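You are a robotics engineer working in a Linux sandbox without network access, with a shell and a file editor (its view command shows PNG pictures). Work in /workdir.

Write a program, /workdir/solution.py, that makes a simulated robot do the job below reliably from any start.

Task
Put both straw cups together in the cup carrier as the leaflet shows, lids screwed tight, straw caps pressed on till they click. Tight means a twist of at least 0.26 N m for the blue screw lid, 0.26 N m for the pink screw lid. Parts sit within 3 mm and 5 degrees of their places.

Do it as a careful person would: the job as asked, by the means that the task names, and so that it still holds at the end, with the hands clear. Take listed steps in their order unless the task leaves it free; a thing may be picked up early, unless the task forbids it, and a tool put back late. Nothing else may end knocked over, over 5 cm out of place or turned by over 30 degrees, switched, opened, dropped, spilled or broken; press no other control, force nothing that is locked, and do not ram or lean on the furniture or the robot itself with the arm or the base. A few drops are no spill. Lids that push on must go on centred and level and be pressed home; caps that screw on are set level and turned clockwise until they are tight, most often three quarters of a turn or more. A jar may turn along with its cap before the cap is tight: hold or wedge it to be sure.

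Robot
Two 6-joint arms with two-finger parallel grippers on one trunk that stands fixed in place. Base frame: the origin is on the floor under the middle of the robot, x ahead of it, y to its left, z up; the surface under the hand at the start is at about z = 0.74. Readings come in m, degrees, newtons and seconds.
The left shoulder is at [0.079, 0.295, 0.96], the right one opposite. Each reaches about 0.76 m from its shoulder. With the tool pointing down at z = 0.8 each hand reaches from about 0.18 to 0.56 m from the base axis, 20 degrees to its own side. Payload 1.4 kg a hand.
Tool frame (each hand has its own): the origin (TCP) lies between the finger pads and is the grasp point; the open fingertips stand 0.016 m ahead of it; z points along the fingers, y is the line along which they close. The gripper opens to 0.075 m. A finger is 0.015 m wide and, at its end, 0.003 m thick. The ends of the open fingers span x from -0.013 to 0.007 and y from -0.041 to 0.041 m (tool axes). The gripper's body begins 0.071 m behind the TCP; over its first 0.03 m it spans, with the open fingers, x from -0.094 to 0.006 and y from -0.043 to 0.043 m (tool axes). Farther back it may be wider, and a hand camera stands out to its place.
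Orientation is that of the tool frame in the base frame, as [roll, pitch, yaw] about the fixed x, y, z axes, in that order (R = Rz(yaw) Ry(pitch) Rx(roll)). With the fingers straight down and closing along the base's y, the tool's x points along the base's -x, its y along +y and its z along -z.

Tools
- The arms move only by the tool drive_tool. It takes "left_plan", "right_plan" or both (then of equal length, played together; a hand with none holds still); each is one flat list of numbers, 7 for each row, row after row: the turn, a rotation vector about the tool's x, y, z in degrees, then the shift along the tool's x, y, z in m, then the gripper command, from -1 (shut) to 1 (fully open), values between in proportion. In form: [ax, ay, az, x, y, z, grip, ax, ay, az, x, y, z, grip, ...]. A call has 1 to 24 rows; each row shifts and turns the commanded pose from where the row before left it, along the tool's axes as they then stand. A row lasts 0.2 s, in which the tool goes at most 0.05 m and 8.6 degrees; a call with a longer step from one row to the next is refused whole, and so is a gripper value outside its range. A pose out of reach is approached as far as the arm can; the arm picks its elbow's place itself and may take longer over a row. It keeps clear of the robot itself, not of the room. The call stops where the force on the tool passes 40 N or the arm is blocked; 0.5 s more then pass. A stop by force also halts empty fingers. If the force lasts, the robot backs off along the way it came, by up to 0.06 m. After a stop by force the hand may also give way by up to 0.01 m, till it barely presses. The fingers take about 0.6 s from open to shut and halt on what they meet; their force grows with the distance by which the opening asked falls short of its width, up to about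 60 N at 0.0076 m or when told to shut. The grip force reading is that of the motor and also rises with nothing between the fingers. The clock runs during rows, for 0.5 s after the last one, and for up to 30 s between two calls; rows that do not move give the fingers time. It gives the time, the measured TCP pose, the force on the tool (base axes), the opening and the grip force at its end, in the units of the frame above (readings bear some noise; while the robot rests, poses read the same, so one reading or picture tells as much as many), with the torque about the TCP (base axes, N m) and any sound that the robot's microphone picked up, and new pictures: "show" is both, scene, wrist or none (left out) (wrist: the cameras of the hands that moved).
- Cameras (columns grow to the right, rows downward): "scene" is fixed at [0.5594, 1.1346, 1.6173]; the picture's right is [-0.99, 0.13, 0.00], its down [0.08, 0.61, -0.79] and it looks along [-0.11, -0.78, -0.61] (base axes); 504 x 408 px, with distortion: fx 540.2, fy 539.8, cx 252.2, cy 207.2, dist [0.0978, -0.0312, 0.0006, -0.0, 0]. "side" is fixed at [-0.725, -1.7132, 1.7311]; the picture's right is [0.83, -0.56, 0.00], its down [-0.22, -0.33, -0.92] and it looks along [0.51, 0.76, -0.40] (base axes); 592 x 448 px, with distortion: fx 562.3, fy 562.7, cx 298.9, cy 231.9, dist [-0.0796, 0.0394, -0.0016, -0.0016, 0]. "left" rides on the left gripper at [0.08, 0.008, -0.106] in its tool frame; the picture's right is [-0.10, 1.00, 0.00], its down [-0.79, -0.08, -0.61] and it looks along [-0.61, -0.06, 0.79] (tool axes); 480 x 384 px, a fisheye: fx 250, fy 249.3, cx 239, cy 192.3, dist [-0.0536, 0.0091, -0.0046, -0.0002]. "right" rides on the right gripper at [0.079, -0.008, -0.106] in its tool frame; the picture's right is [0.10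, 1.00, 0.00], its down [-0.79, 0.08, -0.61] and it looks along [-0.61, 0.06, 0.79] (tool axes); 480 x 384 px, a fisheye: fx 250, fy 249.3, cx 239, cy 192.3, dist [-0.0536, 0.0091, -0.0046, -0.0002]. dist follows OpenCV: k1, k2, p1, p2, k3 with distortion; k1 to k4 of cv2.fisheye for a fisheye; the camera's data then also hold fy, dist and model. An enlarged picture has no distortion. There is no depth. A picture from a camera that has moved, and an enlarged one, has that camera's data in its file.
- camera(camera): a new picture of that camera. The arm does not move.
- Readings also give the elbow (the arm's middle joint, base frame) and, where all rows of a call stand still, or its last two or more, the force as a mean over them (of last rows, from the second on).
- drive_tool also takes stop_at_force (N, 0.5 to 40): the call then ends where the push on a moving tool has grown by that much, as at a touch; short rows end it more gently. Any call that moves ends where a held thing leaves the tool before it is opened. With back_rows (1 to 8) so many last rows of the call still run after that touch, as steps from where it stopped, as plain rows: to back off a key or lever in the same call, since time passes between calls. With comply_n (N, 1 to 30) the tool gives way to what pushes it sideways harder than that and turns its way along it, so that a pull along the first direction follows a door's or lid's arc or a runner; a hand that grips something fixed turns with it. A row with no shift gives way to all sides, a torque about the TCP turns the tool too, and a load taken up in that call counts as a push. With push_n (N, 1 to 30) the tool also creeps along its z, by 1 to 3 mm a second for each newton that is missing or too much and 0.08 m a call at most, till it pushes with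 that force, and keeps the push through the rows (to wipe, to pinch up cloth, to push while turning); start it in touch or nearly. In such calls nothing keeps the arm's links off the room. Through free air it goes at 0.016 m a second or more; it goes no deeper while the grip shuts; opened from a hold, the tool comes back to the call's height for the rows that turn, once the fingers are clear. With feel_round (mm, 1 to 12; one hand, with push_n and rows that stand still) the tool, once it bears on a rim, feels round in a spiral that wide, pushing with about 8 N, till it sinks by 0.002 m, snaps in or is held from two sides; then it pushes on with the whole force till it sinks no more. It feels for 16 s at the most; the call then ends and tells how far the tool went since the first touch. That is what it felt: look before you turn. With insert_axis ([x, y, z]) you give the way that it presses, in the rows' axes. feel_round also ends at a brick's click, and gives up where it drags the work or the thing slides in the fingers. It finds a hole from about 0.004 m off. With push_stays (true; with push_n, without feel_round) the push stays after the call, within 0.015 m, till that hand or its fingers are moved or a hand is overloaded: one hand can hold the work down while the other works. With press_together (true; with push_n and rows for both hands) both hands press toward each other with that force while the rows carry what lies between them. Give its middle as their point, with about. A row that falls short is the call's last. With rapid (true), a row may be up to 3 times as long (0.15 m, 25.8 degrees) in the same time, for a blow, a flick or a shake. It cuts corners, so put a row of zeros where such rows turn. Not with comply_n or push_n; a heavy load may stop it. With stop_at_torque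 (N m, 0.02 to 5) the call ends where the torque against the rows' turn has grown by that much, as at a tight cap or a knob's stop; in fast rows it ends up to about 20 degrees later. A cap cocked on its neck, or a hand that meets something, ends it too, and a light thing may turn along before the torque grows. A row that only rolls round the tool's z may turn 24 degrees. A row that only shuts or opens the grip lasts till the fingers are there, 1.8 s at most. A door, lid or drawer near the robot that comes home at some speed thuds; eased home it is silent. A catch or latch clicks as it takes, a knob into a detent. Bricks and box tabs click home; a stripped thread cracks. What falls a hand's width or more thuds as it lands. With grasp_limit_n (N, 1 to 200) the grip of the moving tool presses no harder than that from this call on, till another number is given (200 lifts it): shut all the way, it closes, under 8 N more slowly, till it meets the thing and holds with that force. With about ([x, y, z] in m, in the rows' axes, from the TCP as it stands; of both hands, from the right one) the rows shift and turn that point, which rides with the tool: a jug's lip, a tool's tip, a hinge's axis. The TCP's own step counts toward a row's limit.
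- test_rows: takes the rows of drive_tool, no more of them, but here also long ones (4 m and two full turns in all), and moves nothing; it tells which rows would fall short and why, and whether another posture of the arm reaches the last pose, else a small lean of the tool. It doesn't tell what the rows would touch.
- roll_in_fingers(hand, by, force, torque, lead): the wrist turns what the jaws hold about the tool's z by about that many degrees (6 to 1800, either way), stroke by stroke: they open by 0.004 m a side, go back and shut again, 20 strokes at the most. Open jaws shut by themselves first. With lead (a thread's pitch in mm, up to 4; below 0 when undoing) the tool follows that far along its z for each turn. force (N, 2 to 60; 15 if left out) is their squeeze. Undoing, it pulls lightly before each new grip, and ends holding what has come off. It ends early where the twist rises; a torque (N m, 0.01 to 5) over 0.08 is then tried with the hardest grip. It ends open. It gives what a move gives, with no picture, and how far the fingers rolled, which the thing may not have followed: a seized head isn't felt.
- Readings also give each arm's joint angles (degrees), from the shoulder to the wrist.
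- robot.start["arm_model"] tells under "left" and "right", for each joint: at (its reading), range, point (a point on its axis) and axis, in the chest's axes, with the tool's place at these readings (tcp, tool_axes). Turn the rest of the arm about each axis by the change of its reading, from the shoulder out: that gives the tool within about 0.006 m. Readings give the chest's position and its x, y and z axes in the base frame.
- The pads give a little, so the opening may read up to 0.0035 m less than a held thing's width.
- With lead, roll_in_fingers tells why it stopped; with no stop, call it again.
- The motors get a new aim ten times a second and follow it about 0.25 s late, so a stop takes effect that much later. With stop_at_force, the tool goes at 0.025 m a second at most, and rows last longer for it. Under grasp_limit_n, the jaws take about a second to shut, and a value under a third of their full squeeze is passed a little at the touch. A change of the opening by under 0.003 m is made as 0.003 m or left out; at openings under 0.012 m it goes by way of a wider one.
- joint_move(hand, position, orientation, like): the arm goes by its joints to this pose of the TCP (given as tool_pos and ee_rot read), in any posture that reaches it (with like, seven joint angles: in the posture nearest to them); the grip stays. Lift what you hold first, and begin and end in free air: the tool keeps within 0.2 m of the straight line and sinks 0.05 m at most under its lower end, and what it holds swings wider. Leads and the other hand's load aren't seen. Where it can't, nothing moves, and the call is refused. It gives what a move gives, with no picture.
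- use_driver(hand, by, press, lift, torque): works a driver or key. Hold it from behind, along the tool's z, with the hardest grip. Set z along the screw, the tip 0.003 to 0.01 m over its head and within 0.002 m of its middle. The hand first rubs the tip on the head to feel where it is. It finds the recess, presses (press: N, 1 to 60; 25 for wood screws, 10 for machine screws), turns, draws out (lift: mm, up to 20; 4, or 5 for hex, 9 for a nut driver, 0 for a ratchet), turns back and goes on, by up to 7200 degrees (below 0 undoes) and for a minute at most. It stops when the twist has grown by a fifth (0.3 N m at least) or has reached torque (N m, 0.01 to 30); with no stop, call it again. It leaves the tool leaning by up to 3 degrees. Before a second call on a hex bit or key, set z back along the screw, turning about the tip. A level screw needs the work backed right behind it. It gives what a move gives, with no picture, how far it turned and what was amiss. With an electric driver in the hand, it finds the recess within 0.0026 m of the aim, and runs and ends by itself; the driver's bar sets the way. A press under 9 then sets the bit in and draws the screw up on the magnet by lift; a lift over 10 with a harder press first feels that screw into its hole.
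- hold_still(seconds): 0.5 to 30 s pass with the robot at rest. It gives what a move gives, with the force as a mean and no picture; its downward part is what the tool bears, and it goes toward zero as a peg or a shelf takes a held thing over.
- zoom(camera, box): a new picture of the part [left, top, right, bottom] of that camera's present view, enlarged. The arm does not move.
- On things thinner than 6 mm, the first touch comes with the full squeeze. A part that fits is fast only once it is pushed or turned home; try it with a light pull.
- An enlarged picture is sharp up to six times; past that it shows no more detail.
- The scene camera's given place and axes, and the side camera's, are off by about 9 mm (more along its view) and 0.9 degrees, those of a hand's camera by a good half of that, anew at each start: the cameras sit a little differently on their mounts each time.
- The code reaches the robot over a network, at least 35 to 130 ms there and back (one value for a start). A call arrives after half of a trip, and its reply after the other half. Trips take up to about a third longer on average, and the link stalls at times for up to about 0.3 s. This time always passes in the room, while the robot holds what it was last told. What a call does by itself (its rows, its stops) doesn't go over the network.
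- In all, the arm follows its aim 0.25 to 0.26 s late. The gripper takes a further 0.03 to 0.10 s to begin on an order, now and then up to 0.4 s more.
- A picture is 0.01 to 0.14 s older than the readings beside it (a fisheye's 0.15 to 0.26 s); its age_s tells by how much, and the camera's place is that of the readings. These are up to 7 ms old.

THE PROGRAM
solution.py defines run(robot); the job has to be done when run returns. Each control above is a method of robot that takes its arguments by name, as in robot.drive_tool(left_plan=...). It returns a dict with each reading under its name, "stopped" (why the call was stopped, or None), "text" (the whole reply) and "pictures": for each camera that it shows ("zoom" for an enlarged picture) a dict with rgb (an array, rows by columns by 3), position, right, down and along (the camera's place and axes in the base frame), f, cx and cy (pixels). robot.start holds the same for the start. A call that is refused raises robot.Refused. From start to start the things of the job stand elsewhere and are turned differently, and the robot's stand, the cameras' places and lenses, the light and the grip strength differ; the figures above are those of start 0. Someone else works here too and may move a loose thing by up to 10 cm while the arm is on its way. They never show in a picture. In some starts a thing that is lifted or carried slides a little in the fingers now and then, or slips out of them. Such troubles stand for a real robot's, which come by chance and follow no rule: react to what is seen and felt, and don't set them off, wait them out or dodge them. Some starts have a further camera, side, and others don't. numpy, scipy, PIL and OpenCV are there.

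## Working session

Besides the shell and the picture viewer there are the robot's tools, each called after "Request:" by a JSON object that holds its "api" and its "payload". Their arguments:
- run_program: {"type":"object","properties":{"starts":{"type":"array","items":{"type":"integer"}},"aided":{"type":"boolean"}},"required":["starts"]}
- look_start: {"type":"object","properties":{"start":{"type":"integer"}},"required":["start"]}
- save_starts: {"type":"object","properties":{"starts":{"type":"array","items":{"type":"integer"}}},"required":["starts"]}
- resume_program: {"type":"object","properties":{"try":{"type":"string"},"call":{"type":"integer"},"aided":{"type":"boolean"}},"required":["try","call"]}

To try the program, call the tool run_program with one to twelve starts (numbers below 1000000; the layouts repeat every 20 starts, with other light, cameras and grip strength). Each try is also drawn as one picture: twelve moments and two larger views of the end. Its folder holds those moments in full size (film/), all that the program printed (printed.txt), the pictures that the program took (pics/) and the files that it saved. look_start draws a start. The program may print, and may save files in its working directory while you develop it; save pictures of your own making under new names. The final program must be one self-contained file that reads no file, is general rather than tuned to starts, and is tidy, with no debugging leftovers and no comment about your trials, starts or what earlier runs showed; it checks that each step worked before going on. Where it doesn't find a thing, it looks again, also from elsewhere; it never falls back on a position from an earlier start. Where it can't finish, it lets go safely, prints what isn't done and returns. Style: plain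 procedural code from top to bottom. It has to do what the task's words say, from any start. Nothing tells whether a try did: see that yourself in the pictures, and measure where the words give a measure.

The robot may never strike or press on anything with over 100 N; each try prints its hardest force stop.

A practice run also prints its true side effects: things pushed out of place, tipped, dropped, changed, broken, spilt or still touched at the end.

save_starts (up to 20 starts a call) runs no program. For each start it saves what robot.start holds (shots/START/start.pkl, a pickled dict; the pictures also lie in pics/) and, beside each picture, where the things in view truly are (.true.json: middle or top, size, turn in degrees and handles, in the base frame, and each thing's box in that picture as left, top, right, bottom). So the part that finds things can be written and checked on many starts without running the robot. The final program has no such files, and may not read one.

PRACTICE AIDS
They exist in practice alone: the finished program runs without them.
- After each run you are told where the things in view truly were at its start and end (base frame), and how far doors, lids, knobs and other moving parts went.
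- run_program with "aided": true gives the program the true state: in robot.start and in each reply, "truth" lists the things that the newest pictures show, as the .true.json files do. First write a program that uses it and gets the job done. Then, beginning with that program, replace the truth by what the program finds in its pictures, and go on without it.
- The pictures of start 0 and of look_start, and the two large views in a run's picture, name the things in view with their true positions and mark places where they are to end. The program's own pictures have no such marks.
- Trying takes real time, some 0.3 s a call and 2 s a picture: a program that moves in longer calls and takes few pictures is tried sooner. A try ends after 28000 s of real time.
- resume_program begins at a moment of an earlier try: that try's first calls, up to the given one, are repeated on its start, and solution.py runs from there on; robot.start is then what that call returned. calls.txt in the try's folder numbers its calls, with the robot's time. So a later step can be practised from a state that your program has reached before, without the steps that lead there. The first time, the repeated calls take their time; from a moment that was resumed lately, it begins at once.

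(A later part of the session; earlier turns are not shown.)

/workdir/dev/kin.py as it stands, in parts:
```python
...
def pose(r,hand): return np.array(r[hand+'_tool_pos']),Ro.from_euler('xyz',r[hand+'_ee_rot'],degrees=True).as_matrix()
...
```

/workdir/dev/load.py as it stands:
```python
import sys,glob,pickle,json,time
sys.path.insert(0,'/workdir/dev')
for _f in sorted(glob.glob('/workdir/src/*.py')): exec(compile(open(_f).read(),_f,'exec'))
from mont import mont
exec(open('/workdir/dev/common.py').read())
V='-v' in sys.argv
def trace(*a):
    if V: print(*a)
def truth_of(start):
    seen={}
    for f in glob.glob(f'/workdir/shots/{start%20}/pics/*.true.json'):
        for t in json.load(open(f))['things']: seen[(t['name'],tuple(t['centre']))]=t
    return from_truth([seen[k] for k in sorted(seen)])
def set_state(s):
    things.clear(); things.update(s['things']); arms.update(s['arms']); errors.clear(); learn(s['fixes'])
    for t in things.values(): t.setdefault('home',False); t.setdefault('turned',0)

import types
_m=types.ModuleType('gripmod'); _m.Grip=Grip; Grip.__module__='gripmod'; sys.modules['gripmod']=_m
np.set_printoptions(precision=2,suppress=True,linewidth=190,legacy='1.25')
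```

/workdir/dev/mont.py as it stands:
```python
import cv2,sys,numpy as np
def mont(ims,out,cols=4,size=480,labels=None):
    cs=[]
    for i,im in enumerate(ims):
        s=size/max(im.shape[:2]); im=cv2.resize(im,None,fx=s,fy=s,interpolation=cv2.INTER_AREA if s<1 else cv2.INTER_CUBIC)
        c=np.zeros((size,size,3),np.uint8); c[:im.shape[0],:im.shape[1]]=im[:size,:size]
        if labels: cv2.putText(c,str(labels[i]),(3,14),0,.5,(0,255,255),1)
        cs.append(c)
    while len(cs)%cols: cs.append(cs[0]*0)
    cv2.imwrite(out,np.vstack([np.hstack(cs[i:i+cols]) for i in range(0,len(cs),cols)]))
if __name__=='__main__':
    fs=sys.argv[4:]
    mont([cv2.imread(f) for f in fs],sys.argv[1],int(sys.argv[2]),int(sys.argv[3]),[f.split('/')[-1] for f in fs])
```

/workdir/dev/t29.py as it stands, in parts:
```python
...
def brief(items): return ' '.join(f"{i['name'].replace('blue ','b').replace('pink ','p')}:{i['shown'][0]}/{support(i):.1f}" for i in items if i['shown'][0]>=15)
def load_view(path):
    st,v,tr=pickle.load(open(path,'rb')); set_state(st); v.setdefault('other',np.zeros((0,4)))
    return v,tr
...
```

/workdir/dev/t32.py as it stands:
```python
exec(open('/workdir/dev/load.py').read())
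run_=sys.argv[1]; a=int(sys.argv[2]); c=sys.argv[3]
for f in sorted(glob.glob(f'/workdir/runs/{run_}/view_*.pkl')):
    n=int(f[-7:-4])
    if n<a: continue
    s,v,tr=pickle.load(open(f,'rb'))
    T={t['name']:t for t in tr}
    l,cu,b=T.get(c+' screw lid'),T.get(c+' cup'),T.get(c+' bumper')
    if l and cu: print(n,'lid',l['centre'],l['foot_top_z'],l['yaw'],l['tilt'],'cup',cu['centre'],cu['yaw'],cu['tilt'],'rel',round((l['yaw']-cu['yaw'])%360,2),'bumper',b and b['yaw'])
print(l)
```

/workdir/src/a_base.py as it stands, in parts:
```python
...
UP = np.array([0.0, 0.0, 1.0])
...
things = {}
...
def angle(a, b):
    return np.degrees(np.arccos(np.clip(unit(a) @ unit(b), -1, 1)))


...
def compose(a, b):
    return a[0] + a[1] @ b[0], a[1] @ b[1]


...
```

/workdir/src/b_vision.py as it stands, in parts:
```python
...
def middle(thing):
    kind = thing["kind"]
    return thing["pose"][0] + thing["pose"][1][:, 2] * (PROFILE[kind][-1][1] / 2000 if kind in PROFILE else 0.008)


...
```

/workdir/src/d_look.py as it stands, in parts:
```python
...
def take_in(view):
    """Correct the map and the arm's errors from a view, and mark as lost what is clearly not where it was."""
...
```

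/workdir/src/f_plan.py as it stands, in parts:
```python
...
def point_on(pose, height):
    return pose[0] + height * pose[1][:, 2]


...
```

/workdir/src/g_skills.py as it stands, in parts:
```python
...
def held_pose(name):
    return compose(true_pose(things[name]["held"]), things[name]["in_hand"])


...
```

View /workdir/runs/021_start53/film.png

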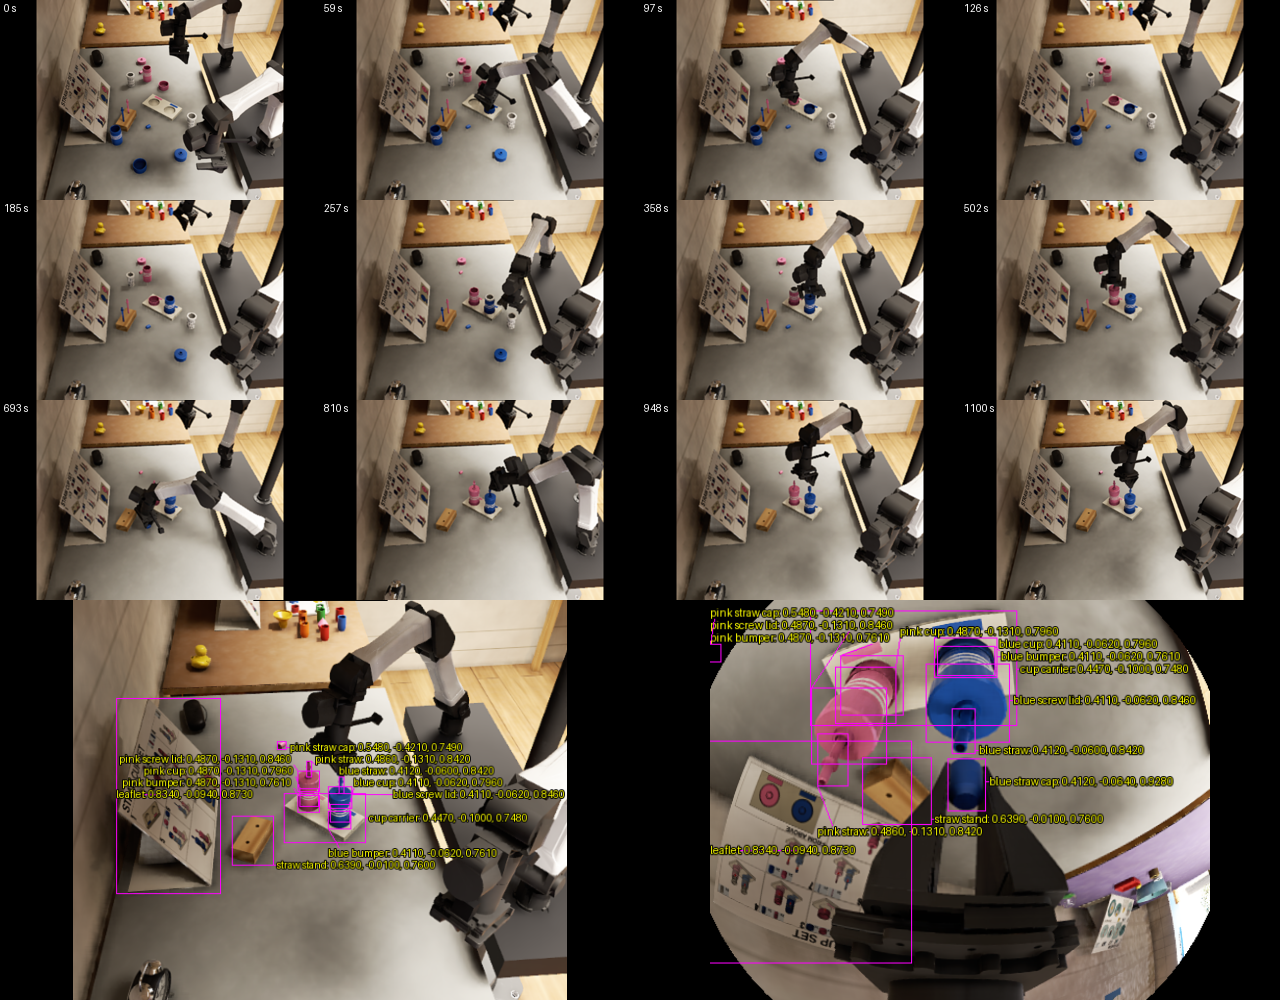

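```bash
cd /workdir && cat > dev/t48.py <<'E'
exec(open('/workdir/dev/load.py').read())
run_=sys.argv[1]; a=int(sys.argv[2]); b=int(sys.argv[3]); c=sys.argv[4]
for f in sorted(glob.glob(f'/workdir/runs/{run_}/view_*.pkl'),key=lambda f:int(f.split('_')[-1][:-4])):
    n=int(f.split('_')[-1][:-4])
    if n<a or n>b: continue
    s,v,tr=pickle.load(open(f,'rb'))
    T={t['name']:t for t in tr}
    l,st,cp=T.get(c+' screw lid'),T.get(c+' straw'),T.get(c+' straw cap')
    if l and st and cp:
        L=np.array(l['centre'])
        print(n,v['hand'][0],'straw',1000*(st['centre']-L),st['foot_top_z'],'t',st['tilt'],'cap',1000*(cp['centre']-L),cp['foot_top_z'][0],'t',cp['tilt'], s['things'][c+' cap']['held'] or '')
print(st)
E
python3 dev/t48.py 021_start53 490 920 blue; python3 dev/t32.py 021_start42 235 blue | head -22;
```

```text
492 l straw [ 2. -2. 69.] [0.851, 0.981] t 4 cap [126.  98. -98.] 0.74 t 89 
496 l straw [ 1. -1. 65.] [0.847, 0.977] t 2 cap [126.  98. -98.] 0.74 t 89 
501 l straw [ 0.  0. -4.] [0.777, 0.907] t 4 cap [124. 101. -97.] 0.74 t 89 
505 r straw [ 0.  0. -4.] [0.777, 0.907] t 4 cap [124. 101. -97.] 0.74 t 89 
507 r straw [ 0.  0. -4.] [0.777, 0.907] t 4 cap [124. 101. -97.] 0.74 t 89 
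515 r straw [ 0.  0. -4.] [0.777, 0.907] t 4 cap [124. 101. -97.] 0.74 t 89 
518 r straw [ 0.  0. -4.] [0.777, 0.907] t 4 cap [124. 101. -97.] 0.74 t 89 
525 r straw [ 0.  0. -4.] [0.777, 0.907] t 4 cap [124. 101. -97.] 0.74 t 89 
529 r straw [ 0.  0. -4.] [0.777, 0.907] t 4 cap [124. 101. -97.] 0.74 t 89 
533 r straw [ 0.  0. -4.] [0.777, 0.907] t 4 cap [124. 101. -97.] 0.74 t 89 
537 r straw [ 0.  0. -4.] [0.777, 0.907] t 4 cap [124. 101. -97.] 0.74 t 89 
542 r straw [ 0.  0. -4.] [0.777, 0.907] t 4 cap [124. 101. -97.] 0.74 t 89 
545 r straw [ 0.  0. -4.] [0.777, 0.907] t 4 cap [124. 101. -97.] 0.74 t 89 
549 l straw [ 0.  0. -4.] [0.777, 0.907] t 4 cap [124. 101. -97.] 0.74 t 89 
552 l straw [ 0.  0. -4.] [0.777, 0.907] t 4 cap [124. 101. -97.] 0.74 t 89 
559 l straw [ 0.  0. -4.] [0.777, 0.907] t 4 cap [121. 101. -74.] 0.763 t 89 left
561 l straw [ 0.  0. -4.] [0.777, 0.907] t 4 cap [-12. 186. -67.] 0.77 t 88 left
566 l straw [ 0.  0. -4.] [0.777, 0.907] t 4 cap [-18. 188. -97.] 0.74 t 89 
569 l straw [ 0.  0. -4.] [0.777, 0.907] t 4 cap [-18. 188. -97.] 0.74 t 89 
572 l straw [ 0.  0. -4.] [0.777, 0.907] t 4 cap [-18. 188. -97.] 0.74 t 89 
575 l straw [ 0.  0. -4.] [0.777, 0.907] t 4 cap [-18. 188. -97.] 0.74 t 89 
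582 l straw [ 0.  0. -4.] [0.777, 0.907] t 4 cap [-17. 188. -71.] 0.765 t 88 left
585 l straw [ 0.  0. -4.] [0.777, 0.907] t 4 cap [-21.  23.  88.] 0.922 t 0 left
590 l straw [ 0.  0. -4.] [0.777, 0.907] t 4 cap [-1.  3. 76.] 0.91 t 3 left
594 l straw [ 0.  0. -4.] [0.777, 0.907] t 4 cap [-2.  3. 75.] 0.909 t 3 left
598 l straw [-1.  1. -4.] [0.777, 0.908] t 5 cap [-1.  3. 73.] 0.906 t 4 left
601 l straw [ 0.  0. -4.] [0.776, 0.907] t 4 cap [ 0.  1. 90.] 0.923 t 4 left
605 l straw [ 0.  0. -4.] [0.776, 0.907] t 4 cap [-2.  2. 75.] 0.909 t 3 left
610 l straw [ 0.  0. -4.] [0.776, 0.907] t 4 cap [ 0.  4. 74.] 0.907 t 3 left
615 l straw [ 0.  0. -4.] [0.776, 0.907] t 4 cap [ 0.  4. 73.] 0.907 t 3 left
620 l straw [ 0.  0. -4.] [0.776, 0.907] t 4 cap [-2.  2. 73.] 0.907 t 3 left
625 l straw [ 0.  0. -4.] [0.776, 0.907] t 5 cap [-1.  1. 73.] 0.906 t 4 left
628 l straw [-1.  0. -4.] [0.776, 0.907] t 5 cap [-1.  0. 92.] 0.925 t 5 left
633 l straw [-1.  0. -4.] [0.776, 0.907] t 5 cap [-4.  3. 74.] 0.907 t 3 left
636 l straw [-1.  0. -4.] [0.776, 0.907] t 5 cap [-3.  3. 74.] 0.907 t 3 left
641 l straw [-1.  0. -4.] [0.776, 0.907] t 5 cap [-1.  4. 74.] 0.907 t 3 left
646 l straw [-1.  0. -4.] [0.776, 0.907] t 5 cap [-3.  3. 73.] 0.907 t 3 left
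650 l straw [-1.  1. -4.] [0.776, 0.908] t 6 cap [-2.  3. 73.] 0.906 t 4 left
653 l straw [-1.  1. -4.] [0.776, 0.907] t 5 cap [-1.  2. 90.] 0.924 t 4 left
656 l straw [-1.  1. -4.] [0.776, 0.907] t 5 cap [-1.  4. 76.] 0.91 t 3 left
660 l straw [-1.  1. -4.] [0.776, 0.907] t 5 cap [-1.  3. 75.] 0.908 t 4 left
664 l straw [-1.  1. -4.] [0.776, 0.907] t 7 cap [ 0.  2. 72.] 0.906 t 4 left
667 l straw [-1.  1. -4.] [0.776, 0.907] t 6 cap [ 1.  1. 90.] 0.923 t 4 left
673 l straw [-1.  1. -4.] [0.776, 0.907] t 6 cap [-2.  3. 74.] 0.908 t 3 left
678 l straw [-1.  1. -4.] [0.776, 0.907] t 6 cap [-2.  4. 74.] 0.907 t 4 left
682 l straw [-1.  2. -5.] [0.776, 0.907] t 8 cap [ 1.  0. 72.] 0.905 t 4 left
685 l straw [-1.  2. -4.] [0.776, 0.907] t 8 cap [ 2. -1. 90.] 0.923 t 5 left
689 l straw [-1.  2. -4.] [0.776, 0.907] t 8 cap [-1.  3. 77.] 0.91 t 3 left
692 l straw [-1.  2. -4.] [0.776, 0.907] t 8 cap [-2.  3. 76.] 0.91 t 3 left
697 l straw [-1.  2. -4.] [0.776, 0.907] t 8 cap [-3.  2. 74.] 0.908 t 3 left
702 l straw [-1.  2. -4.] [0.776, 0.907] t 8 cap [-2.  3. 74.] 0.907 t 3 left
709 l straw [-1.  2. -5.] [0.776, 0.907] t 10 cap [-1. -1. 71.] 0.905 t 4 left
712 l straw [-1.  2. -5.] [0.776, 0.907] t 10 cap [-1. -1. 93.] 0.926 t 5 left
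718 l straw [-1.  2. -5.] [0.776, 0.907] t 10 cap [-5.  4. 73.] 0.907 t 3 left
723 l straw [-1.  2. -5.] [0.776, 0.907] t 10 cap [-2.  3. 77.] 0.91 t 4 left
728 l straw [-1.  2. -5.] [0.776, 0.907] t 10 cap [-3.  3. 75.] 0.909 t 4 left
731 l straw [-1.  2. -5.] [0.776, 0.907] t 10 cap [-4.  4. 65.] 0.899 t 3 left
736 l straw [-1.  2. -5.] [0.776, 0.907] t 10 cap [-60. 150. -97.] 0.736 t 90 
741 l straw [-1.  2. -5.] [0.776, 0.907] t 10 cap [-60. 150. -97.] 0.736 t 90 
744 l straw [-1.  2. -5.] [0.776, 0.907] t 10 cap [-60. 150. -97.] 0.736 t 90 
747 l straw [-1.  2. -5.] [0.776, 0.907] t 10 cap [-60. 150. -97.] 0.736 t 90 
750 l straw [-1.  2. -5.] [0.776, 0.907] t 10 cap [-60. 150. -97.] 0.736 t 90 
753 l straw [-1.  2. -5.] [0.776, 0.907] t 10 cap [-60. 150. -97.] 0.736 t 90 
755 l straw [-1.  2. -5.] [0.776, 0.907] t 10 cap [-60. 150. -97.] 0.736 t 90 
762 l straw [-1.  2. -5.] [0.776, 0.907] t 10 cap [-63. 150. -68.] 0.765 t 89 left
765 l straw [-1.  2. -5.] [0.776, 0.907] t 10 cap [-28.  14.  81.] 0.915 t 3 left
772 l straw [-1.  2. -5.] [0.776, 0.907] t 10 cap [ 4. -6. 75.] 0.909 t 1 left
777 l straw [-1.  2. -5.] [0.776, 0.907] t 10 cap [ 4. -4. 74.] 0.908 t 0 left
781 l straw [-1.  2. -5.] [0.776, 0.907] t 10 cap [ 4. -5. 71.] 0.905 t 0 left
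784 l straw [-1.  2. -5.] [0.776, 0.907] t 10 cap [ 4. -5. 93.] 0.927 t 1 left
789 l straw [-1.  2. -5.] [0.776, 0.907] t 10 cap [ 5. -8. 75.] 0.908 t 3 left
793 l straw [-1.  2. -5.] [0.776, 0.907] t 10 cap [ 5. -4. 75.] 0.908 t 3 left
797 l straw [-1.  2. -5.] [0.776, 0.907] t 10 cap [ 3. -5. 75.] 0.908 t 3 left
802 l straw [-1.  2. -5.] [0.776, 0.907] t 10 cap [ 4. -4. 79.] 0.912 t 4 left
806 l straw [-1.  2. -5.] [0.776, 0.907] t 10 cap [ 5. -5. 71.] 0.904 t 3 left
811 l straw [-1.  1. -4.] [0.776, 0.907] t 8 cap [ 6. -7. 92.] 0.926 t 4 left
816 l straw [-1.  1. -4.] [0.776, 0.907] t 8 cap [ 5. -7. 76.] 0.909 t 2 left
821 l straw [-1.  1. -4.] [0.776, 0.907] t 8 cap [ 6. -5. 76.] 0.91 t 2 left
825 l straw [-1.  1. -4.] [0.776, 0.907] t 8 cap [ 4. -5. 75.] 0.909 t 2 left
828 l straw [-1.  2. -4.] [0.776, 0.907] t 7 cap [ 4. -4. 67.] 0.901 t 1 left
834 l straw [-1.  2. -4.] [0.776, 0.907] t 9 cap [ 3. -7. 57.] 0.89 t 9 
838 r straw [-1.  2. -4.] [0.776, 0.907] t 9 cap [ 3. -7. 57.] 0.89 t 9 
843 r straw [-1.  2. -4.] [0.776, 0.907] t 9 cap [ 3. -7. 57.] 0.89 t 9 
846 r straw [-1.  2. -4.] [0.776, 0.907] t 9 cap [ 3. -7. 57.] 0.89 t 9 
849 r straw [-1.  2. -4.] [0.776, 0.907] t 9 cap [ 3. -7. 57.] 0.89 t 9 
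855 r straw [-1.  1. -4.] [0.776, 0.907] t 7 cap [ 4. -6. 89.] 0.922 t 8 right
858 r straw [-1.  1. -4.] [0.776, 0.907] t 7 cap [-4. -7. 88.] 0.921 t 3 right
864 r straw [-1.  1. -4.] [0.776, 0.907] t 7 cap [ 1. -5. 79.] 0.912 t 3 right
868 r straw [-1.  1. -4.] [0.776, 0.907] t 6 cap [ 0. -5. 65.] 0.899 t 1 right
873 r straw [-1.  1. -4.] [0.776, 0.907] t 6 cap [ 2. -5. 58.] 0.891 t 6 
876 r straw [-1.  1. -4.] [0.776, 0.907] t 6 cap [ 2. -5. 58.] 0.891 t 6 
878 r straw [-1.  1. -4.] [0.776, 0.907] t 6 cap [ 2. -5. 58.] 0.891 t 6 
883 r straw [-1.  1. -4.] [0.776, 0.907] t 6 cap [ 2. -5. 89.] 0.922 t 6 right
886 r straw [-1.  1. -4.] [0.776, 0.907] t 6 cap [-6. -7. 91.] 0.924 t 3 right
893 r straw [-1.  1. -4.] [0.776, 0.907] t 6 cap [-1. -3. 75.] 0.909 t 1 right
898 r straw [-1.  1. -4.] [0.776, 0.907] t 6 cap [ 0. -5. 81.] 0.915 t 1 right
902 r straw [-1.  1. -4.] [0.776, 0.907] t 6 cap [-2. -6. 73.] 0.906 t 0 right
907 r straw [ 0.  1. -4.] [0.776, 0.907] t 7 cap [ 1. -3. 87.] 0.921 t 3 right
910 r straw [ 0.  1. -4.] [0.776, 0.907] t 7 cap [-1. -5. 80.] 0.914 t 2 right
913 r straw [ 0.  1. -4.] [0.776, 0.907] t 7 cap [-2. -6. 71.] 0.905 t 1 right
918 r straw [ 0.  1. -4.] [0.776, 0.908] t 6 cap [-1. -5. 58.] 0.891 t 6 
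{'name': 'blue straw', 'centre': [0.411, -0.062, 0.842], 'size': [0.014, 0.014, 0.13], 'yaw': -48.0, 'tilt': 6, 'foot_top_z': [0.776, 0.908]}
237 lid [0.37, -0.11, 0.864] [0.848, 0.879] -167.0 0 cup [0.37, -0.11, 0.796] -79.0 0 rel 272.0 bumper 82.0
242 lid [0.37, -0.11, 0.851] [0.836, 0.866] -167.0 0 cup [0.37, -0.11, 0.796] -79.0 0 rel 272.0 bumper 82.0
247 lid [0.37, -0.11, 0.851] [0.836, 0.866] -167.0 0 cup [0.37, -0.11, 0.796] -79.0 0 rel 272.0 bumper 82.0
249 lid [0.37, -0.11, 0.851] [0.836, 0.866] -167.0 0 cup [0.37, -0.11, 0.796] -79.0 0 rel 272.0 bumper 82.0
258 lid [0.37, -0.109, 0.849] [0.833, 0.864] -27.0 0 cup [0.37, -0.109, 0.796] -87.0 0 rel 60.0 bumper 79.0
267 lid [0.37, -0.109, 0.846] [0.831, 0.861] 112.0 0 cup [0.37, -0.109, 0.796] -96.0 0 rel 208.0 bumper 76.0
275 lid [0.37, -0.11, 0.846] [0.831, 0.861] -27.0 0 cup [0.37, -0.11, 0.796] 156.0 0 rel 177.0 bumper 69.0
278 lid [0.37, -0.11, 0.846] [0.831, 0.861] -27.0 0 cup [0.37, -0.11, 0.796] 156.0 0 rel 177.0 bumper 69.0
280 lid [0.37, -0.11, 0.846] [0.831, 0.861] -27.0 0 cup [0.37, -0.11, 0.796] 156.0 0 rel 177.0 bumper 69.0
285 lid [0.374, -0.109, 0.846] [0.83, 0.861] -27.0 0 cup [0.374, -0.109, 0.796] 155.0 0 rel 178.0 bumper 68.0
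288 lid [0.374, -0.109, 0.846] [0.83, 0.861] -27.0 0 cup [0.374, -0.109, 0.796] 155.0 0 rel 178.0 bumper 68.0
298 lid [0.374, -0.108, 0.847] [0.832, 0.863] -30.0 0 cup [0.374, -0.108, 0.798] 155.0 0 rel 175.0 bumper 68.0
304 lid [0.374, -0.108, 0.846] [0.831, 0.861] -30.0 0 cup [0.374, -0.108, 0.796] 155.0 0 rel 175.0 bumper 68.0
306 lid [0.374, -0.108, 0.846] [0.831, 0.861] -30.0 0 cup [0.374, -0.108, 0.796] 155.0 0 rel 175.0 bumper 68.0
311 lid [0.374, -0.108, 0.846] [0.831, 0.861] -30.0 0 cup [0.374, -0.108, 0.796] 155.0 0 rel 175.0 bumper 68.0
314 lid [0.374, -0.108, 0.846] [0.831, 0.861] -30.0 0 cup [0.374, -0.108, 0.796] 155.0 0 rel 175.0 bumper 68.0
321 lid [0.374, -0.108, 0.846] [0.831, 0.861] -30.0 0 cup [0.374, -0.108, 0.796] 155.0 0 rel 175.0 bumper 68.0
327 lid [0.374, -0.108, 0.846] [0.831, 0.861] -30.0 0 cup [0.374, -0.108, 0.796] 155.0 0 rel 175.0 bumper 68.0
331 lid [0.374, -0.108, 0.846] [0.831, 0.861] -30.0 0 cup [0.374, -0.108, 0.796] 155.0 0 rel 175.0 bumper 68.0
336 lid [0.374, -0.108, 0.846] [0.831, 0.861] -30.0 0 cup [0.374, -0.108, 0.796] 155.0 0 rel 175.0 bumper 68.0
339 lid [0.374, -0.108, 0.846] [0.831, 0.861] -30.0 0 cup [0.374, -0.108, 0.796] 155.0 0 rel 175.0 bumper 68.0
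344 lid [0.374, -0.108, 0.846] [0.831, 0.861] -30.0 0 cup [0.374, -0.108, 0.796] 155.0 0 rel 175.0 bumper 68.0Exception ignored on flushing sys.stdout:
BrokenPipeError: [Errno 32] Broken pipe
```

```bash
cd /workdir && cat dev/t29.py dev/t43.py; cat dev/t36.py
```

```text
exec(open('/workdir/dev/load.py').read())
_fit=fit; LAST={}
def fit(views,doubt,items,*a):
    r=_fit(views,doubt,items,*a); LAST['items']=items
    if V and len(items)>1:
        d=twist_between(views[0]['expected'],views[0]['tool']); print('   fit',a[0],np.r_[np.degrees(d[:3]),1000*d[3:]].round(1),'prior',np.r_[np.degrees(np.diag(doubt)[:3]**.5),1000*np.diag(doubt)[3:]**.5].round(1),brief(items))
    return r
def brief(items): return ' '.join(f"{i['name'].replace('blue ','b').replace('pink ','p')}:{i['shown'][0]}/{support(i):.1f}" for i in items if i['shown'][0]>=15)
def load_view(path):
    st,v,tr=pickle.load(open(path,'rb')); set_state(st); v.setdefault('other',np.zeros((0,4)))
    return v,tr
def marked(v,k,items,size=480,crop=None):
    pic=v['pictures'][k]; cam=compose(v['tool'],v['mount'])
    P,own,off,st,sl=match(dict(v,pictures=[pic]),items,[],2)
    h,w=pic['rgb'].shape[:2]; c,r=crop or (np.array([w,h])/2,max(h,w)/2); sc=size/2/r
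    M=np.array([[sc,0,size/2-c[0]*sc],[0,sc,size/2-c[1]*sc]]); im=cv2.warpAffine(pic['rgb'][:,:,::-1].copy(),M,(size,size),flags=cv2.INTER_CUBIC)
    for u,o,g in zip(pixels(pic,cam,P),off,st): cv2.circle(im,tuple(np.round((M@[*u,1])*16).astype(int)),18,(0,255,0) if g>0 and abs(o)<1 else (255,0,0),-1,cv2.LINE_AA,4)
    return im[::-1,::-1].copy()
if __name__=='__main__' and sys.argv[0].endswith('t29.py'):
    tiles=[]
    for n in [a for a in sys.argv[2:] if a[0]!='-']:
        v,tr=load_view(f'/workdir/runs/{sys.argv[1]}/view_{int(n.rstrip("zb")):03d}.pkl'); t0=time.time(); m=take_in(v)
        items=[trial_item(v,k) for k in known(v['hand']) if k!='leaflet']
        print(n,f'{time.time()-t0:.2f}s',brief(LAST['items']),m)
        if n[-1]!='z': tiles.append(marked(v,0,items,480))
        if n[-1] in 'zb': tiles.append(marked(v,len(v['pictures'])-1,items,480))
    mont(tiles,'/workdir/v/s.jpg',min(3,len(tiles)),480)
exec(open('/workdir/dev/t29.py').read())
# t43 RUN n:pic:name:height:radius  -> model points (dots) and matched offsets (lines)
for a in sys.argv:
    if '=' in a: exec(a)
tiles=[]
for a in [a for a in sys.argv[2:] if ':' in a and '=' not in a]:
    n,k,name,h,r=a.split(':'); v,tr=load_view(f'/workdir/runs/{sys.argv[1]}/view_{int(n):03d}.pkl'); take_in(v)
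    name=name.replace('_',' '); items=LAST['items']; pic=v['pictures'][int(k)]; cam=compose(v['tool'],v['mount'])
    it=[i for i in items if i['name']==name][0]; pt=point_on(it['pose'],float(h)/1000); c=pixels(pic,cam,pt)[0]; r=pic['f']*float(r)/1000/np.linalg.norm(pt-cam[0]); size=720
    P,own,off,st,sl=match(dict(v,pictures=[pic]),items,[],2); z=max(1,pic['f']/250)**.6
    sc=size/2/r; M=np.array([[sc,0,size/2-c[0]*sc],[0,sc,size/2-c[1]*sc]]); im=cv2.warpAffine(pic['rgb'][:,:,::-1].copy(),M,(size,size),flags=cv2.INTER_CUBIC)
    cols=[(0,255,0),(255,255,0),(0,255,255),(255,0,0),(255,255,255),(0,0,0)]
    for p,u,o,g,s,w in zip(P,pixels(pic,cam,P),off,st,sl,own):
        d=pixels(pic,cam,p+s/(s@s)*o)[0]; col=cols[list(PROFILE).index(items[w]['kind'])] if items[w]['kind'] in PROFILE else (0,128,255)
        f=lambda x:tuple(np.round((M@[*x,1])*16).astype(int))
        cv2.circle(im,f(u),28 if g>0 else 14,col,-1,cv2.LINE_AA,4)
        if g>0: cv2.line(im,f(u),f(d),col,1,cv2.LINE_AA,4)
    tiles.append(im[::-1,::-1].copy())
mont(tiles,'/workdir/v/s.jpg',min(2,len(tiles)),720)
exec(open('/workdir/dev/t29.py').read())
# replay: error of (held part - base) against the truth, in views near the mouth
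def tname(n): return {'carrier':'cup carrier','stand':'straw stand'}.get(n,'fruit basket' if 'basket' in n else n.replace(' lid',' screw lid').replace(' cap',' straw cap'))
def true_of(tr,n,near):
    c=[np.array(t['centre']) for t in tr if t['name']==tname(n)]
    return min(c,key=lambda x:np.linalg.norm(x-near)) if c else None
FORCE=0; ONLY=''
for a in sys.argv:
    if '=' in a: exec(a)
carried={}; E={}; miss=0; tot=0; t0=time.time()
for run_ in [a for a in sys.argv[1:] if a[0]=='0']:
    for f in sorted(glob.glob(f'/workdir/runs/{run_}/view_*.pkl')):
        n=int(f[-7:-4])
        if run_=='019_start40' and (137<=n<=142 or 320<n<355): continue
        v,tr=load_view(f); h=held_by(v['hand'])
        if not h or things[h]['on'] or lost(BASE[h]): carried={}; continue
        if ONLY not in h: continue
        if FORCE: things[h]['loose']=FORCE
        if h in carried: things[h]['in_hand']=carried[h]
        before=things[h]['in_hand']; take_in(v); carried={h:things[h]['in_hand']}
        if '-p' in sys.argv and np.linalg.norm(before[0]-carried[h][0])>.0003: print('     in hand',n,1000*point_on(before,things[h]['grip'].height),'->',1000*point_on(carried[h],things[h]['grip'].height),round(angle(before[1][:,2],carried[h][1][:,2]),1),brief([i for i in LAST['items'] if i['name']==h]))
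        if np.linalg.norm((held_pose(h)[0]-seat_of(h)[0])[:2])>.03: continue
        m=[]; b=BASE[h]; tot+=1; miss+=b not in v['seen']
        A,B=true_of(tr,h,middle(things[h])),true_of(tr,b,middle(things[b]))
        if A is None or B is None: continue
        e=1000*((middle(dict(things[h],pose=held_pose(h)))-middle(things[b]))-(A-B))
        if b=='carrier':
            T=[t for t in tr if t['name']=='cup carrier'][0]; e=1000*((middle(dict(things[h],pose=held_pose(h)))-middle(things[b]))@things[b]['pose'][1]-(A-B)@about('z',T['yaw']))
        f=unit((middle(things[b])-compose(v['tool'],v['mount'])[0])*[1,1,0]) if b!='carrier' else np.array([1.,0,0]); e=np.array([e@f,e@np.cross(UP,f),e[2]])
        z=1000*(held_pose(h)[0]-seat_of(h)[0])[2]-1000*ENTRY[things[h]['kind']]
        E.setdefault(things[h]['kind']+(' in' if z<-1 else ''),[]).append(e)
        if '-p' in sys.argv or np.linalg.norm(e)>3.5: print(run_,n,h,round(z,1),e.round(1),round(angle(held_pose(h)[1][:,2],UP),1),[t['tilt'] for t in tr if np.allclose(t['centre'],A)],m if b in m else '')
for k,e in E.items(): e=np.array(e); print(f'{k:10s}',len(e),'mean',e.mean(0).round(1),'sd',e.std(0).round(1),'xy rms',np.sqrt((e[:,:2]**2).sum(1).mean()).round(2),'max',np.hypot(*e[:,:2].T).max().round(1))
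e=np.vstack(list(E.values())); print('all xy',np.sqrt((e[:,:2]**2).sum(1).mean()).round(2),'z',np.sqrt((e[:,2]**2).mean()).round(2),'base unseen',miss,'of',tot,f'{time.time()-t0:.0f}s')
```

```bash
cd /workdir && export OMP_NUM_THREADS=1 OPENBLAS_NUM_THREADS=1; cat > dev/t49.py <<'E'
exec(open('/workdir/dev/t29.py').read())
# map (as stored after the view) relative to the lid, against the truth
run_=sys.argv[1]; a=int(sys.argv[2]); b=int(sys.argv[3]); c=sys.argv[4]
for f in sorted(glob.glob(f'/workdir/runs/{run_}/view_*.pkl'),key=lambda f:int(f.split('_')[-1][:-4])):
    n=int(f.split('_')[-1][:-4])
    if n<a or n>b: continue
    v,tr=load_view(f); take_in(v); T={t['name']:t for t in tr}
    l,st,cp=T.get(c+' screw lid'),T.get(c+' straw'),T.get(c+' straw cap')
    if not(l and st and cp): continue
    L=np.array(l['centre']); M=middle(things[c+' lid']); cap=things[c+' cap']; pose=held_pose(c+' cap') if cap['held'] else cap['pose']
    e=1000*(point_on(pose,.012)-M-(cp['centre']-L)); cam=compose(v['tool'],v['mount'])[0]
    print(n,v['hand'][0],'cam',(1000*(cam-M)).round(),'tip',(1000*(point_on(things[c+' straw']['pose'],.13)-M)).round(1),'t',st['tilt'],'cap err',e.round(1),'lean',round(angle(pose[1][:,2],UP),1),cp['tilt'],(1000*point_on(cap['in_hand'],.011)).round(1) if cap['held'] else '',brief([i for i in LAST['items'] if i['name'] in(c+' cap',c+' straw',c+' lid')]))
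E
python3 dev/t49.py 021_start53 569 610 blue;python3 dev/t49.py 021_start53 750 790 blue; python3 dev/t49.py 021_start42 517 577 blue; python3 dev/t49.py 021_start42 580 640 pink; python3 dev/t29.py 021_start53 582b 585b 594b
```

```text
569 l cam [-139.  249.  150.] tip [ 0.3 -0.2 61. ] t 4 cap err [-1.9  0.  -0.7] lean 90.0 89  blid:58/1.0 bstraw:18/1.0
572 l cam [-30. 189.  85.] tip [ 0. -0. 61.] t 4 cap err [-3.3 -0.7 -0.7] lean 90.0 89  bcap:74/1.0
575 l cam [-38. 190.  50.] tip [ 0. -0. 61.] t 4 cap err [-3.  -0.2 -0.8] lean 90.0 89  bcap:30/1.0
582 l cam [-37. 190.  74.] tip [ 0.  0. 61.] t 4 cap err [-1.2 -1.  -3.1] lean 88.0 88 [-3.2 -0.8 12.8] bcap:36/0.9
585 l cam [-118.  132.   80.] tip [ 0.2 -0.6 61.1] t 4 cap err [ 1.7 -3.7  0.4] lean 3.0 0 [-3.4 -0.9 12.7] bcap:25/0.9 blid:78/1.0 bstraw:117/0.7
590 l cam [-97. 112.  61.] tip [-0.1 -0.1 61. ] t 4 cap err [ 1.7 -3.1  0.7] lean 0.2 3 [-3.4 -0.9 12.7] bcap:25/0.9 blid:84/0.9 bstraw:116/0.7
594 l cam [-99. 111.  60.] tip [-0.1 -0.1 61. ] t 4 cap err [ 2.2 -3.2  1. ] lean 0.7 3 [-3.4 -0.9 12.7] bcap:26/0.9 blid:84/0.9 bstraw:116/0.7
598 l cam [-98. 110.  55.] tip [-0.2 -0.1 61. ] t 5 cap err [ 2.4 -4.4  0.4] lean 1.0 4 [-3.3 -1.  12.8] bcap:21/0.9 blid:87/0.9 bstraw:104/0.8
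601 l cam [-97. 109.  72.] tip [-0.1 -0.2 61. ] t 4 cap err [ 2.1 -2.8  0.6] lean 1.4 4 [-3.4 -1.  12.7] bcap:25/0.9 blid:79/1.0 bstraw:118/0.7
605 l cam [-97. 112.  60.] tip [-0.2 -0.  61. ] t 4 cap err [ 1.6 -3.   0.7] lean 0.3 3 [-3.4 -1.  12.7] bcap:26/0.9 blid:84/0.9 bstraw:115/0.8
610 l cam [-97. 113.  59.] tip [-0.2 -0.2 61. ] t 4 cap err [ 0.9 -3.4  0.3] lean 0.7 3 [-3.4 -1.  12.7] bcap:25/0.8 blid:85/0.9 bstraw:115/0.7
750 l cam [-112.  187.  173.] tip [ 0.  0. 61.] t 10 cap err [-1.   1.7 -0.6] lean 90.0 90  
753 l cam [-42. 220.  71.] tip [ 0.  0. 61.] t 10 cap err [-2.4 -2.2 -0.6] lean 90.0 90  bcap:120/0.7
755 l cam [-45. 219.  29.] tip [ 0.  0. 61.] t 10 cap err [-2.6 -1.7 -0.6] lean 90.0 90  bcap:61/0.8
762 l cam [-47. 219.  60.] tip [ 0.  0. 61.] t 10 cap err [-2.1 -0.3  2. ] lean 92.6 89 [1.  0.2 9.1] bcap:84/0.8
765 l cam [-133.   87.    9.] tip [ 0.  -2.4 60.9] t 10 cap err [-5.4  2.1  1. ] lean 1.2 3 [2.  0.3 7.2] bcap:72/0.8 blid:56/0.8 bstraw:120/0.3
772 l cam [-101.   66.    6.] tip [-0.1 -2.5 60.9] t 10 cap err [-3.2  2.2  1.3] lean 0.7 1 [2.  0.3 7.2] bcap:68/0.6 blid:68/0.8 bstraw:107/0.3
777 l cam [-103.   65.    5.] tip [ 0.  -2.1 60.9] t 10 cap err [-3.6  1.6  0.6] lean 1.0 0 [2.  0.3 7.2] bcap:63/0.7 blid:72/0.8 bstraw:104/0.2
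781 l cam [-103.   64.    1.] tip [ 0.  -2.9 60.9] t 10 cap err [-3.5  1.6  0.6] lean 1.5 0 [2.2 0.3 7.1] bcap:59/0.7 blid:73/0.8 bstraw:84/0.3
784 l cam [-106.   66.   22.] tip [-0.1 -1.3 60.9] t 10 cap err [-6.8  4.5  0.7] lean 1.7 1 [2.5 0.4 6.4] bcap:83/0.8 blid:45/0.7 bstraw:116/0.5
789 l cam [-95.  66.   2.] tip [-0.3 -1.8 61. ] t 10 cap err [-3.1  2.9  0.2] lean 0.2 3 [2.5 0.4 6.5] bcap:55/0.7 blid:69/0.8 bstraw:99/0.3
517 l cam [-110.  164.  146.] tip [-0.7  0.3 61. ] t 0 cap err [-3.5 -0.9 -0.3] lean 90.0 90  blid:79/1.0 bstraw:51/1.0
520 l cam [ -5. 155.  83.] tip [ 0.  0. 61.] t 0 cap err [-3.   0.3 -0.2] lean 90.0 90  bcap:60/0.8
522 l cam [ -7. 155.  47.] tip [ 0. -0. 61.] t 0 cap err [-3.9 -0.7 -0.3] lean 90.0 90  bcap:30/0.9
529 l cam [ -5. 154.  70.] tip [ 0.  0. 61.] t 0 cap err [-3.1  0.   0.6] lean 90.7 90 [-1.1  0.2 10.7] bcap:31/0.7
532 l cam [-82. 152.  59.] tip [-0.4 -0.1 60.9] t 0 cap err [-0.3 -1.1  0.6] lean 3.4 1 [-0.9  0.  11. ] bcap:32/0.6 blid:86/0.9 bstraw:119/0.8
539 l cam [-64. 128.  59.] tip [-0.4  0.  61. ] t 0 cap err [ 0.7 -1.2  0.2] lean 0.8 3 [-0.9  0.  11. ] bcap:32/0.5 blid:81/1.0 bstraw:113/0.7
544 l cam [-65. 128.  59.] tip [-0.4 -0.  61. ] t 0 cap err [ 0.3 -0.5  0.9] lean 0.6 3 [-0.9  0.  11. ] bcap:32/0.6 blid:81/1.0 bstraw:113/0.8
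549 l cam [-67. 127.  60.] tip [-0.4  0.  61. ] t 0 cap err [ 0.8 -0.3  0.6] lean 0.9 3 [-0.9  0.  11. ] bcap:32/0.4 blid:83/0.9 bstraw:115/0.7
554 l cam [-67. 127.  60.] tip [-0.3  0.  61. ] t 0 cap err [-0.  -0.7  1. ] lean 0.9 4 [-0.9  0.  11. ] bcap:32/0.5 blid:84/0.9 bstraw:115/0.7
557 l cam [-68. 128.  55.] tip [-0.5 -0.1 60.9] t 1 cap err [0.5 0.1 0.5] lean 1.8 4 [-0.9 -0.  11. ] bcap:23/0.4 blid:85/0.9 bstraw:85/0.8
562 l cam [-65. 127.  77.] tip [-1.3 -0.6 61. ] t 2 cap err [ 0.6 -2.  -0.2] lean 1.4 2  blid:75/1.0 bstraw:53/0.9 bcap:78/0.8
566 r cam [-70. -56. 205.] tip [-1.3 -1.  61. ] t 2 cap err [ 0.2  0.  -0.6] lean 0.0 2  blid:175/0.9 bcap:53/0.8
568 r cam [-73. -56. 166.] tip [-1.3 -0.7 61. ] t 2 cap err [ 0.4  0.1 -0.6] lean 0.0 2  blid:69/1.0 bcap:22/0.9
577 r cam [-70. -58. 197.] tip [-0.4 -0.4 61. ] t 1 cap err [-0.6 -0.3  0.5] lean 0.0 1  blid:145/0.9 bcap:51/0.8
580 r cam [ -76. -128.  144.] tip [-0.8 -0.5 61. ] t 1 cap err [ 2.5  2.7 -0.4] lean 90.0 89  plid:80/1.0 pstraw:49/0.9
583 r cam [55.  5. 33.] tip [-0.  0. 61.] t 1 cap err [ 3.1  2.2 -0.8] lean 90.0 89  pcap:75/1.0 plid:28/0.9
586 r cam [52.  3. -6.] tip [ 0. -0. 61.] t 1 cap err [ 3.3  3.1 -1.3] lean 90.0 89  pcap:34/0.9
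592 r cam [53.  3. 19.] tip [-0.  0. 61.] t 1 cap err [ 4.   2.5 -0.4] lean 88.0 88 [0.  0.4 9.6] pcap:28/0.6 plid:23/0.6
595 r cam [ -13. -116.  196.] tip [-0.2  0.1 61. ] t 1 cap err [ 0.5 -1.5  0.1] lean 0.9 1 [0.2 0.4 9.5] pcap:20/0.9 plid:35/0.9
601 r cam [-12. -86. 180.] tip [-0.   0.6 61. ] t 1 cap err [ 0.4  0.2 -0.5] lean 0.8 1 [0.2 0.4 9.5] pcap:23/0.7 plid:53/0.8 pstraw:39/0.7
607 r cam [-12. -84. 187.] tip [-0.6 -0.4 61. ] t 1 cap err [-0.3  0.9 -1. ] lean 0.3 1 [0.2 0.4 9.5] pcap:25/0.6 plid:57/0.9 pstraw:50/0.8
612 r cam [-13. -85. 186.] tip [-0.2 -0.9 61. ] t 1 cap err [ 0.1 -0.7  0.1] lean 0.2 1 [0.2 0.4 9.5] pcap:25/0.6 plid:58/0.7 pstraw:50/0.9
615 r cam [-11. -85. 174.] tip [-0.5  0.3 61. ] t 2 cap err [-0.  -0.6 -0.7] lean 2.5 3 [0.1 0.4 9.4] pcap:20/0.8 plid:52/0.8 pstraw:21/0.7
620 r cam [-12. -85. 197.] tip [-0.4 -0.2 61. ] t 3 cap err [ 1.   0.4 -2.1] lean 3.1 3  plid:89/0.8 pstraw:17/0.9 pcap:55/0.8
623 r cam [-87. -64. 188.] tip [-2.2 -0.  61. ] t 3 cap err [ 1.2  0.3 -0.6] lean 0.0 3  plid:170/0.9 pcap:61/1.0
625 r cam [-87. -63. 147.] tip [-2.   0.2 60.9] t 3 cap err [ 1.5  0.3 -0.6] lean 0.0 3  plid:77/0.9 pcap:26/0.9
633 r cam [-86. -65. 187.] tip [-2.1 -0.2 61. ] t 3 cap err [-0.6  0.1  0.4] lean 0.0 3  plid:124/0.9 pstraw:15/0.9 pcap:61/0.7
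582b 0.15s carrier:139/1.0 stand:44/1.0 bcap:36/0.9 bbumper:60/0.6 None
585b 0.17s carrier:57/1.0 stand:104/0.9 bcap:25/0.9 pcap:58/0.8 bcup:22/0.5 blid:78/1.0 plid:130/0.7 bstraw:117/0.7 pstraw:124/0.8 None
594b 0.15s carrier:29/1.0 stand:86/0.9 bcap:26/0.9 pcap:59/0.8 bcup:16/0.6 blid:84/0.9 plid:55/0.9 bstraw:116/0.7 pstraw:118/0.7 None
```

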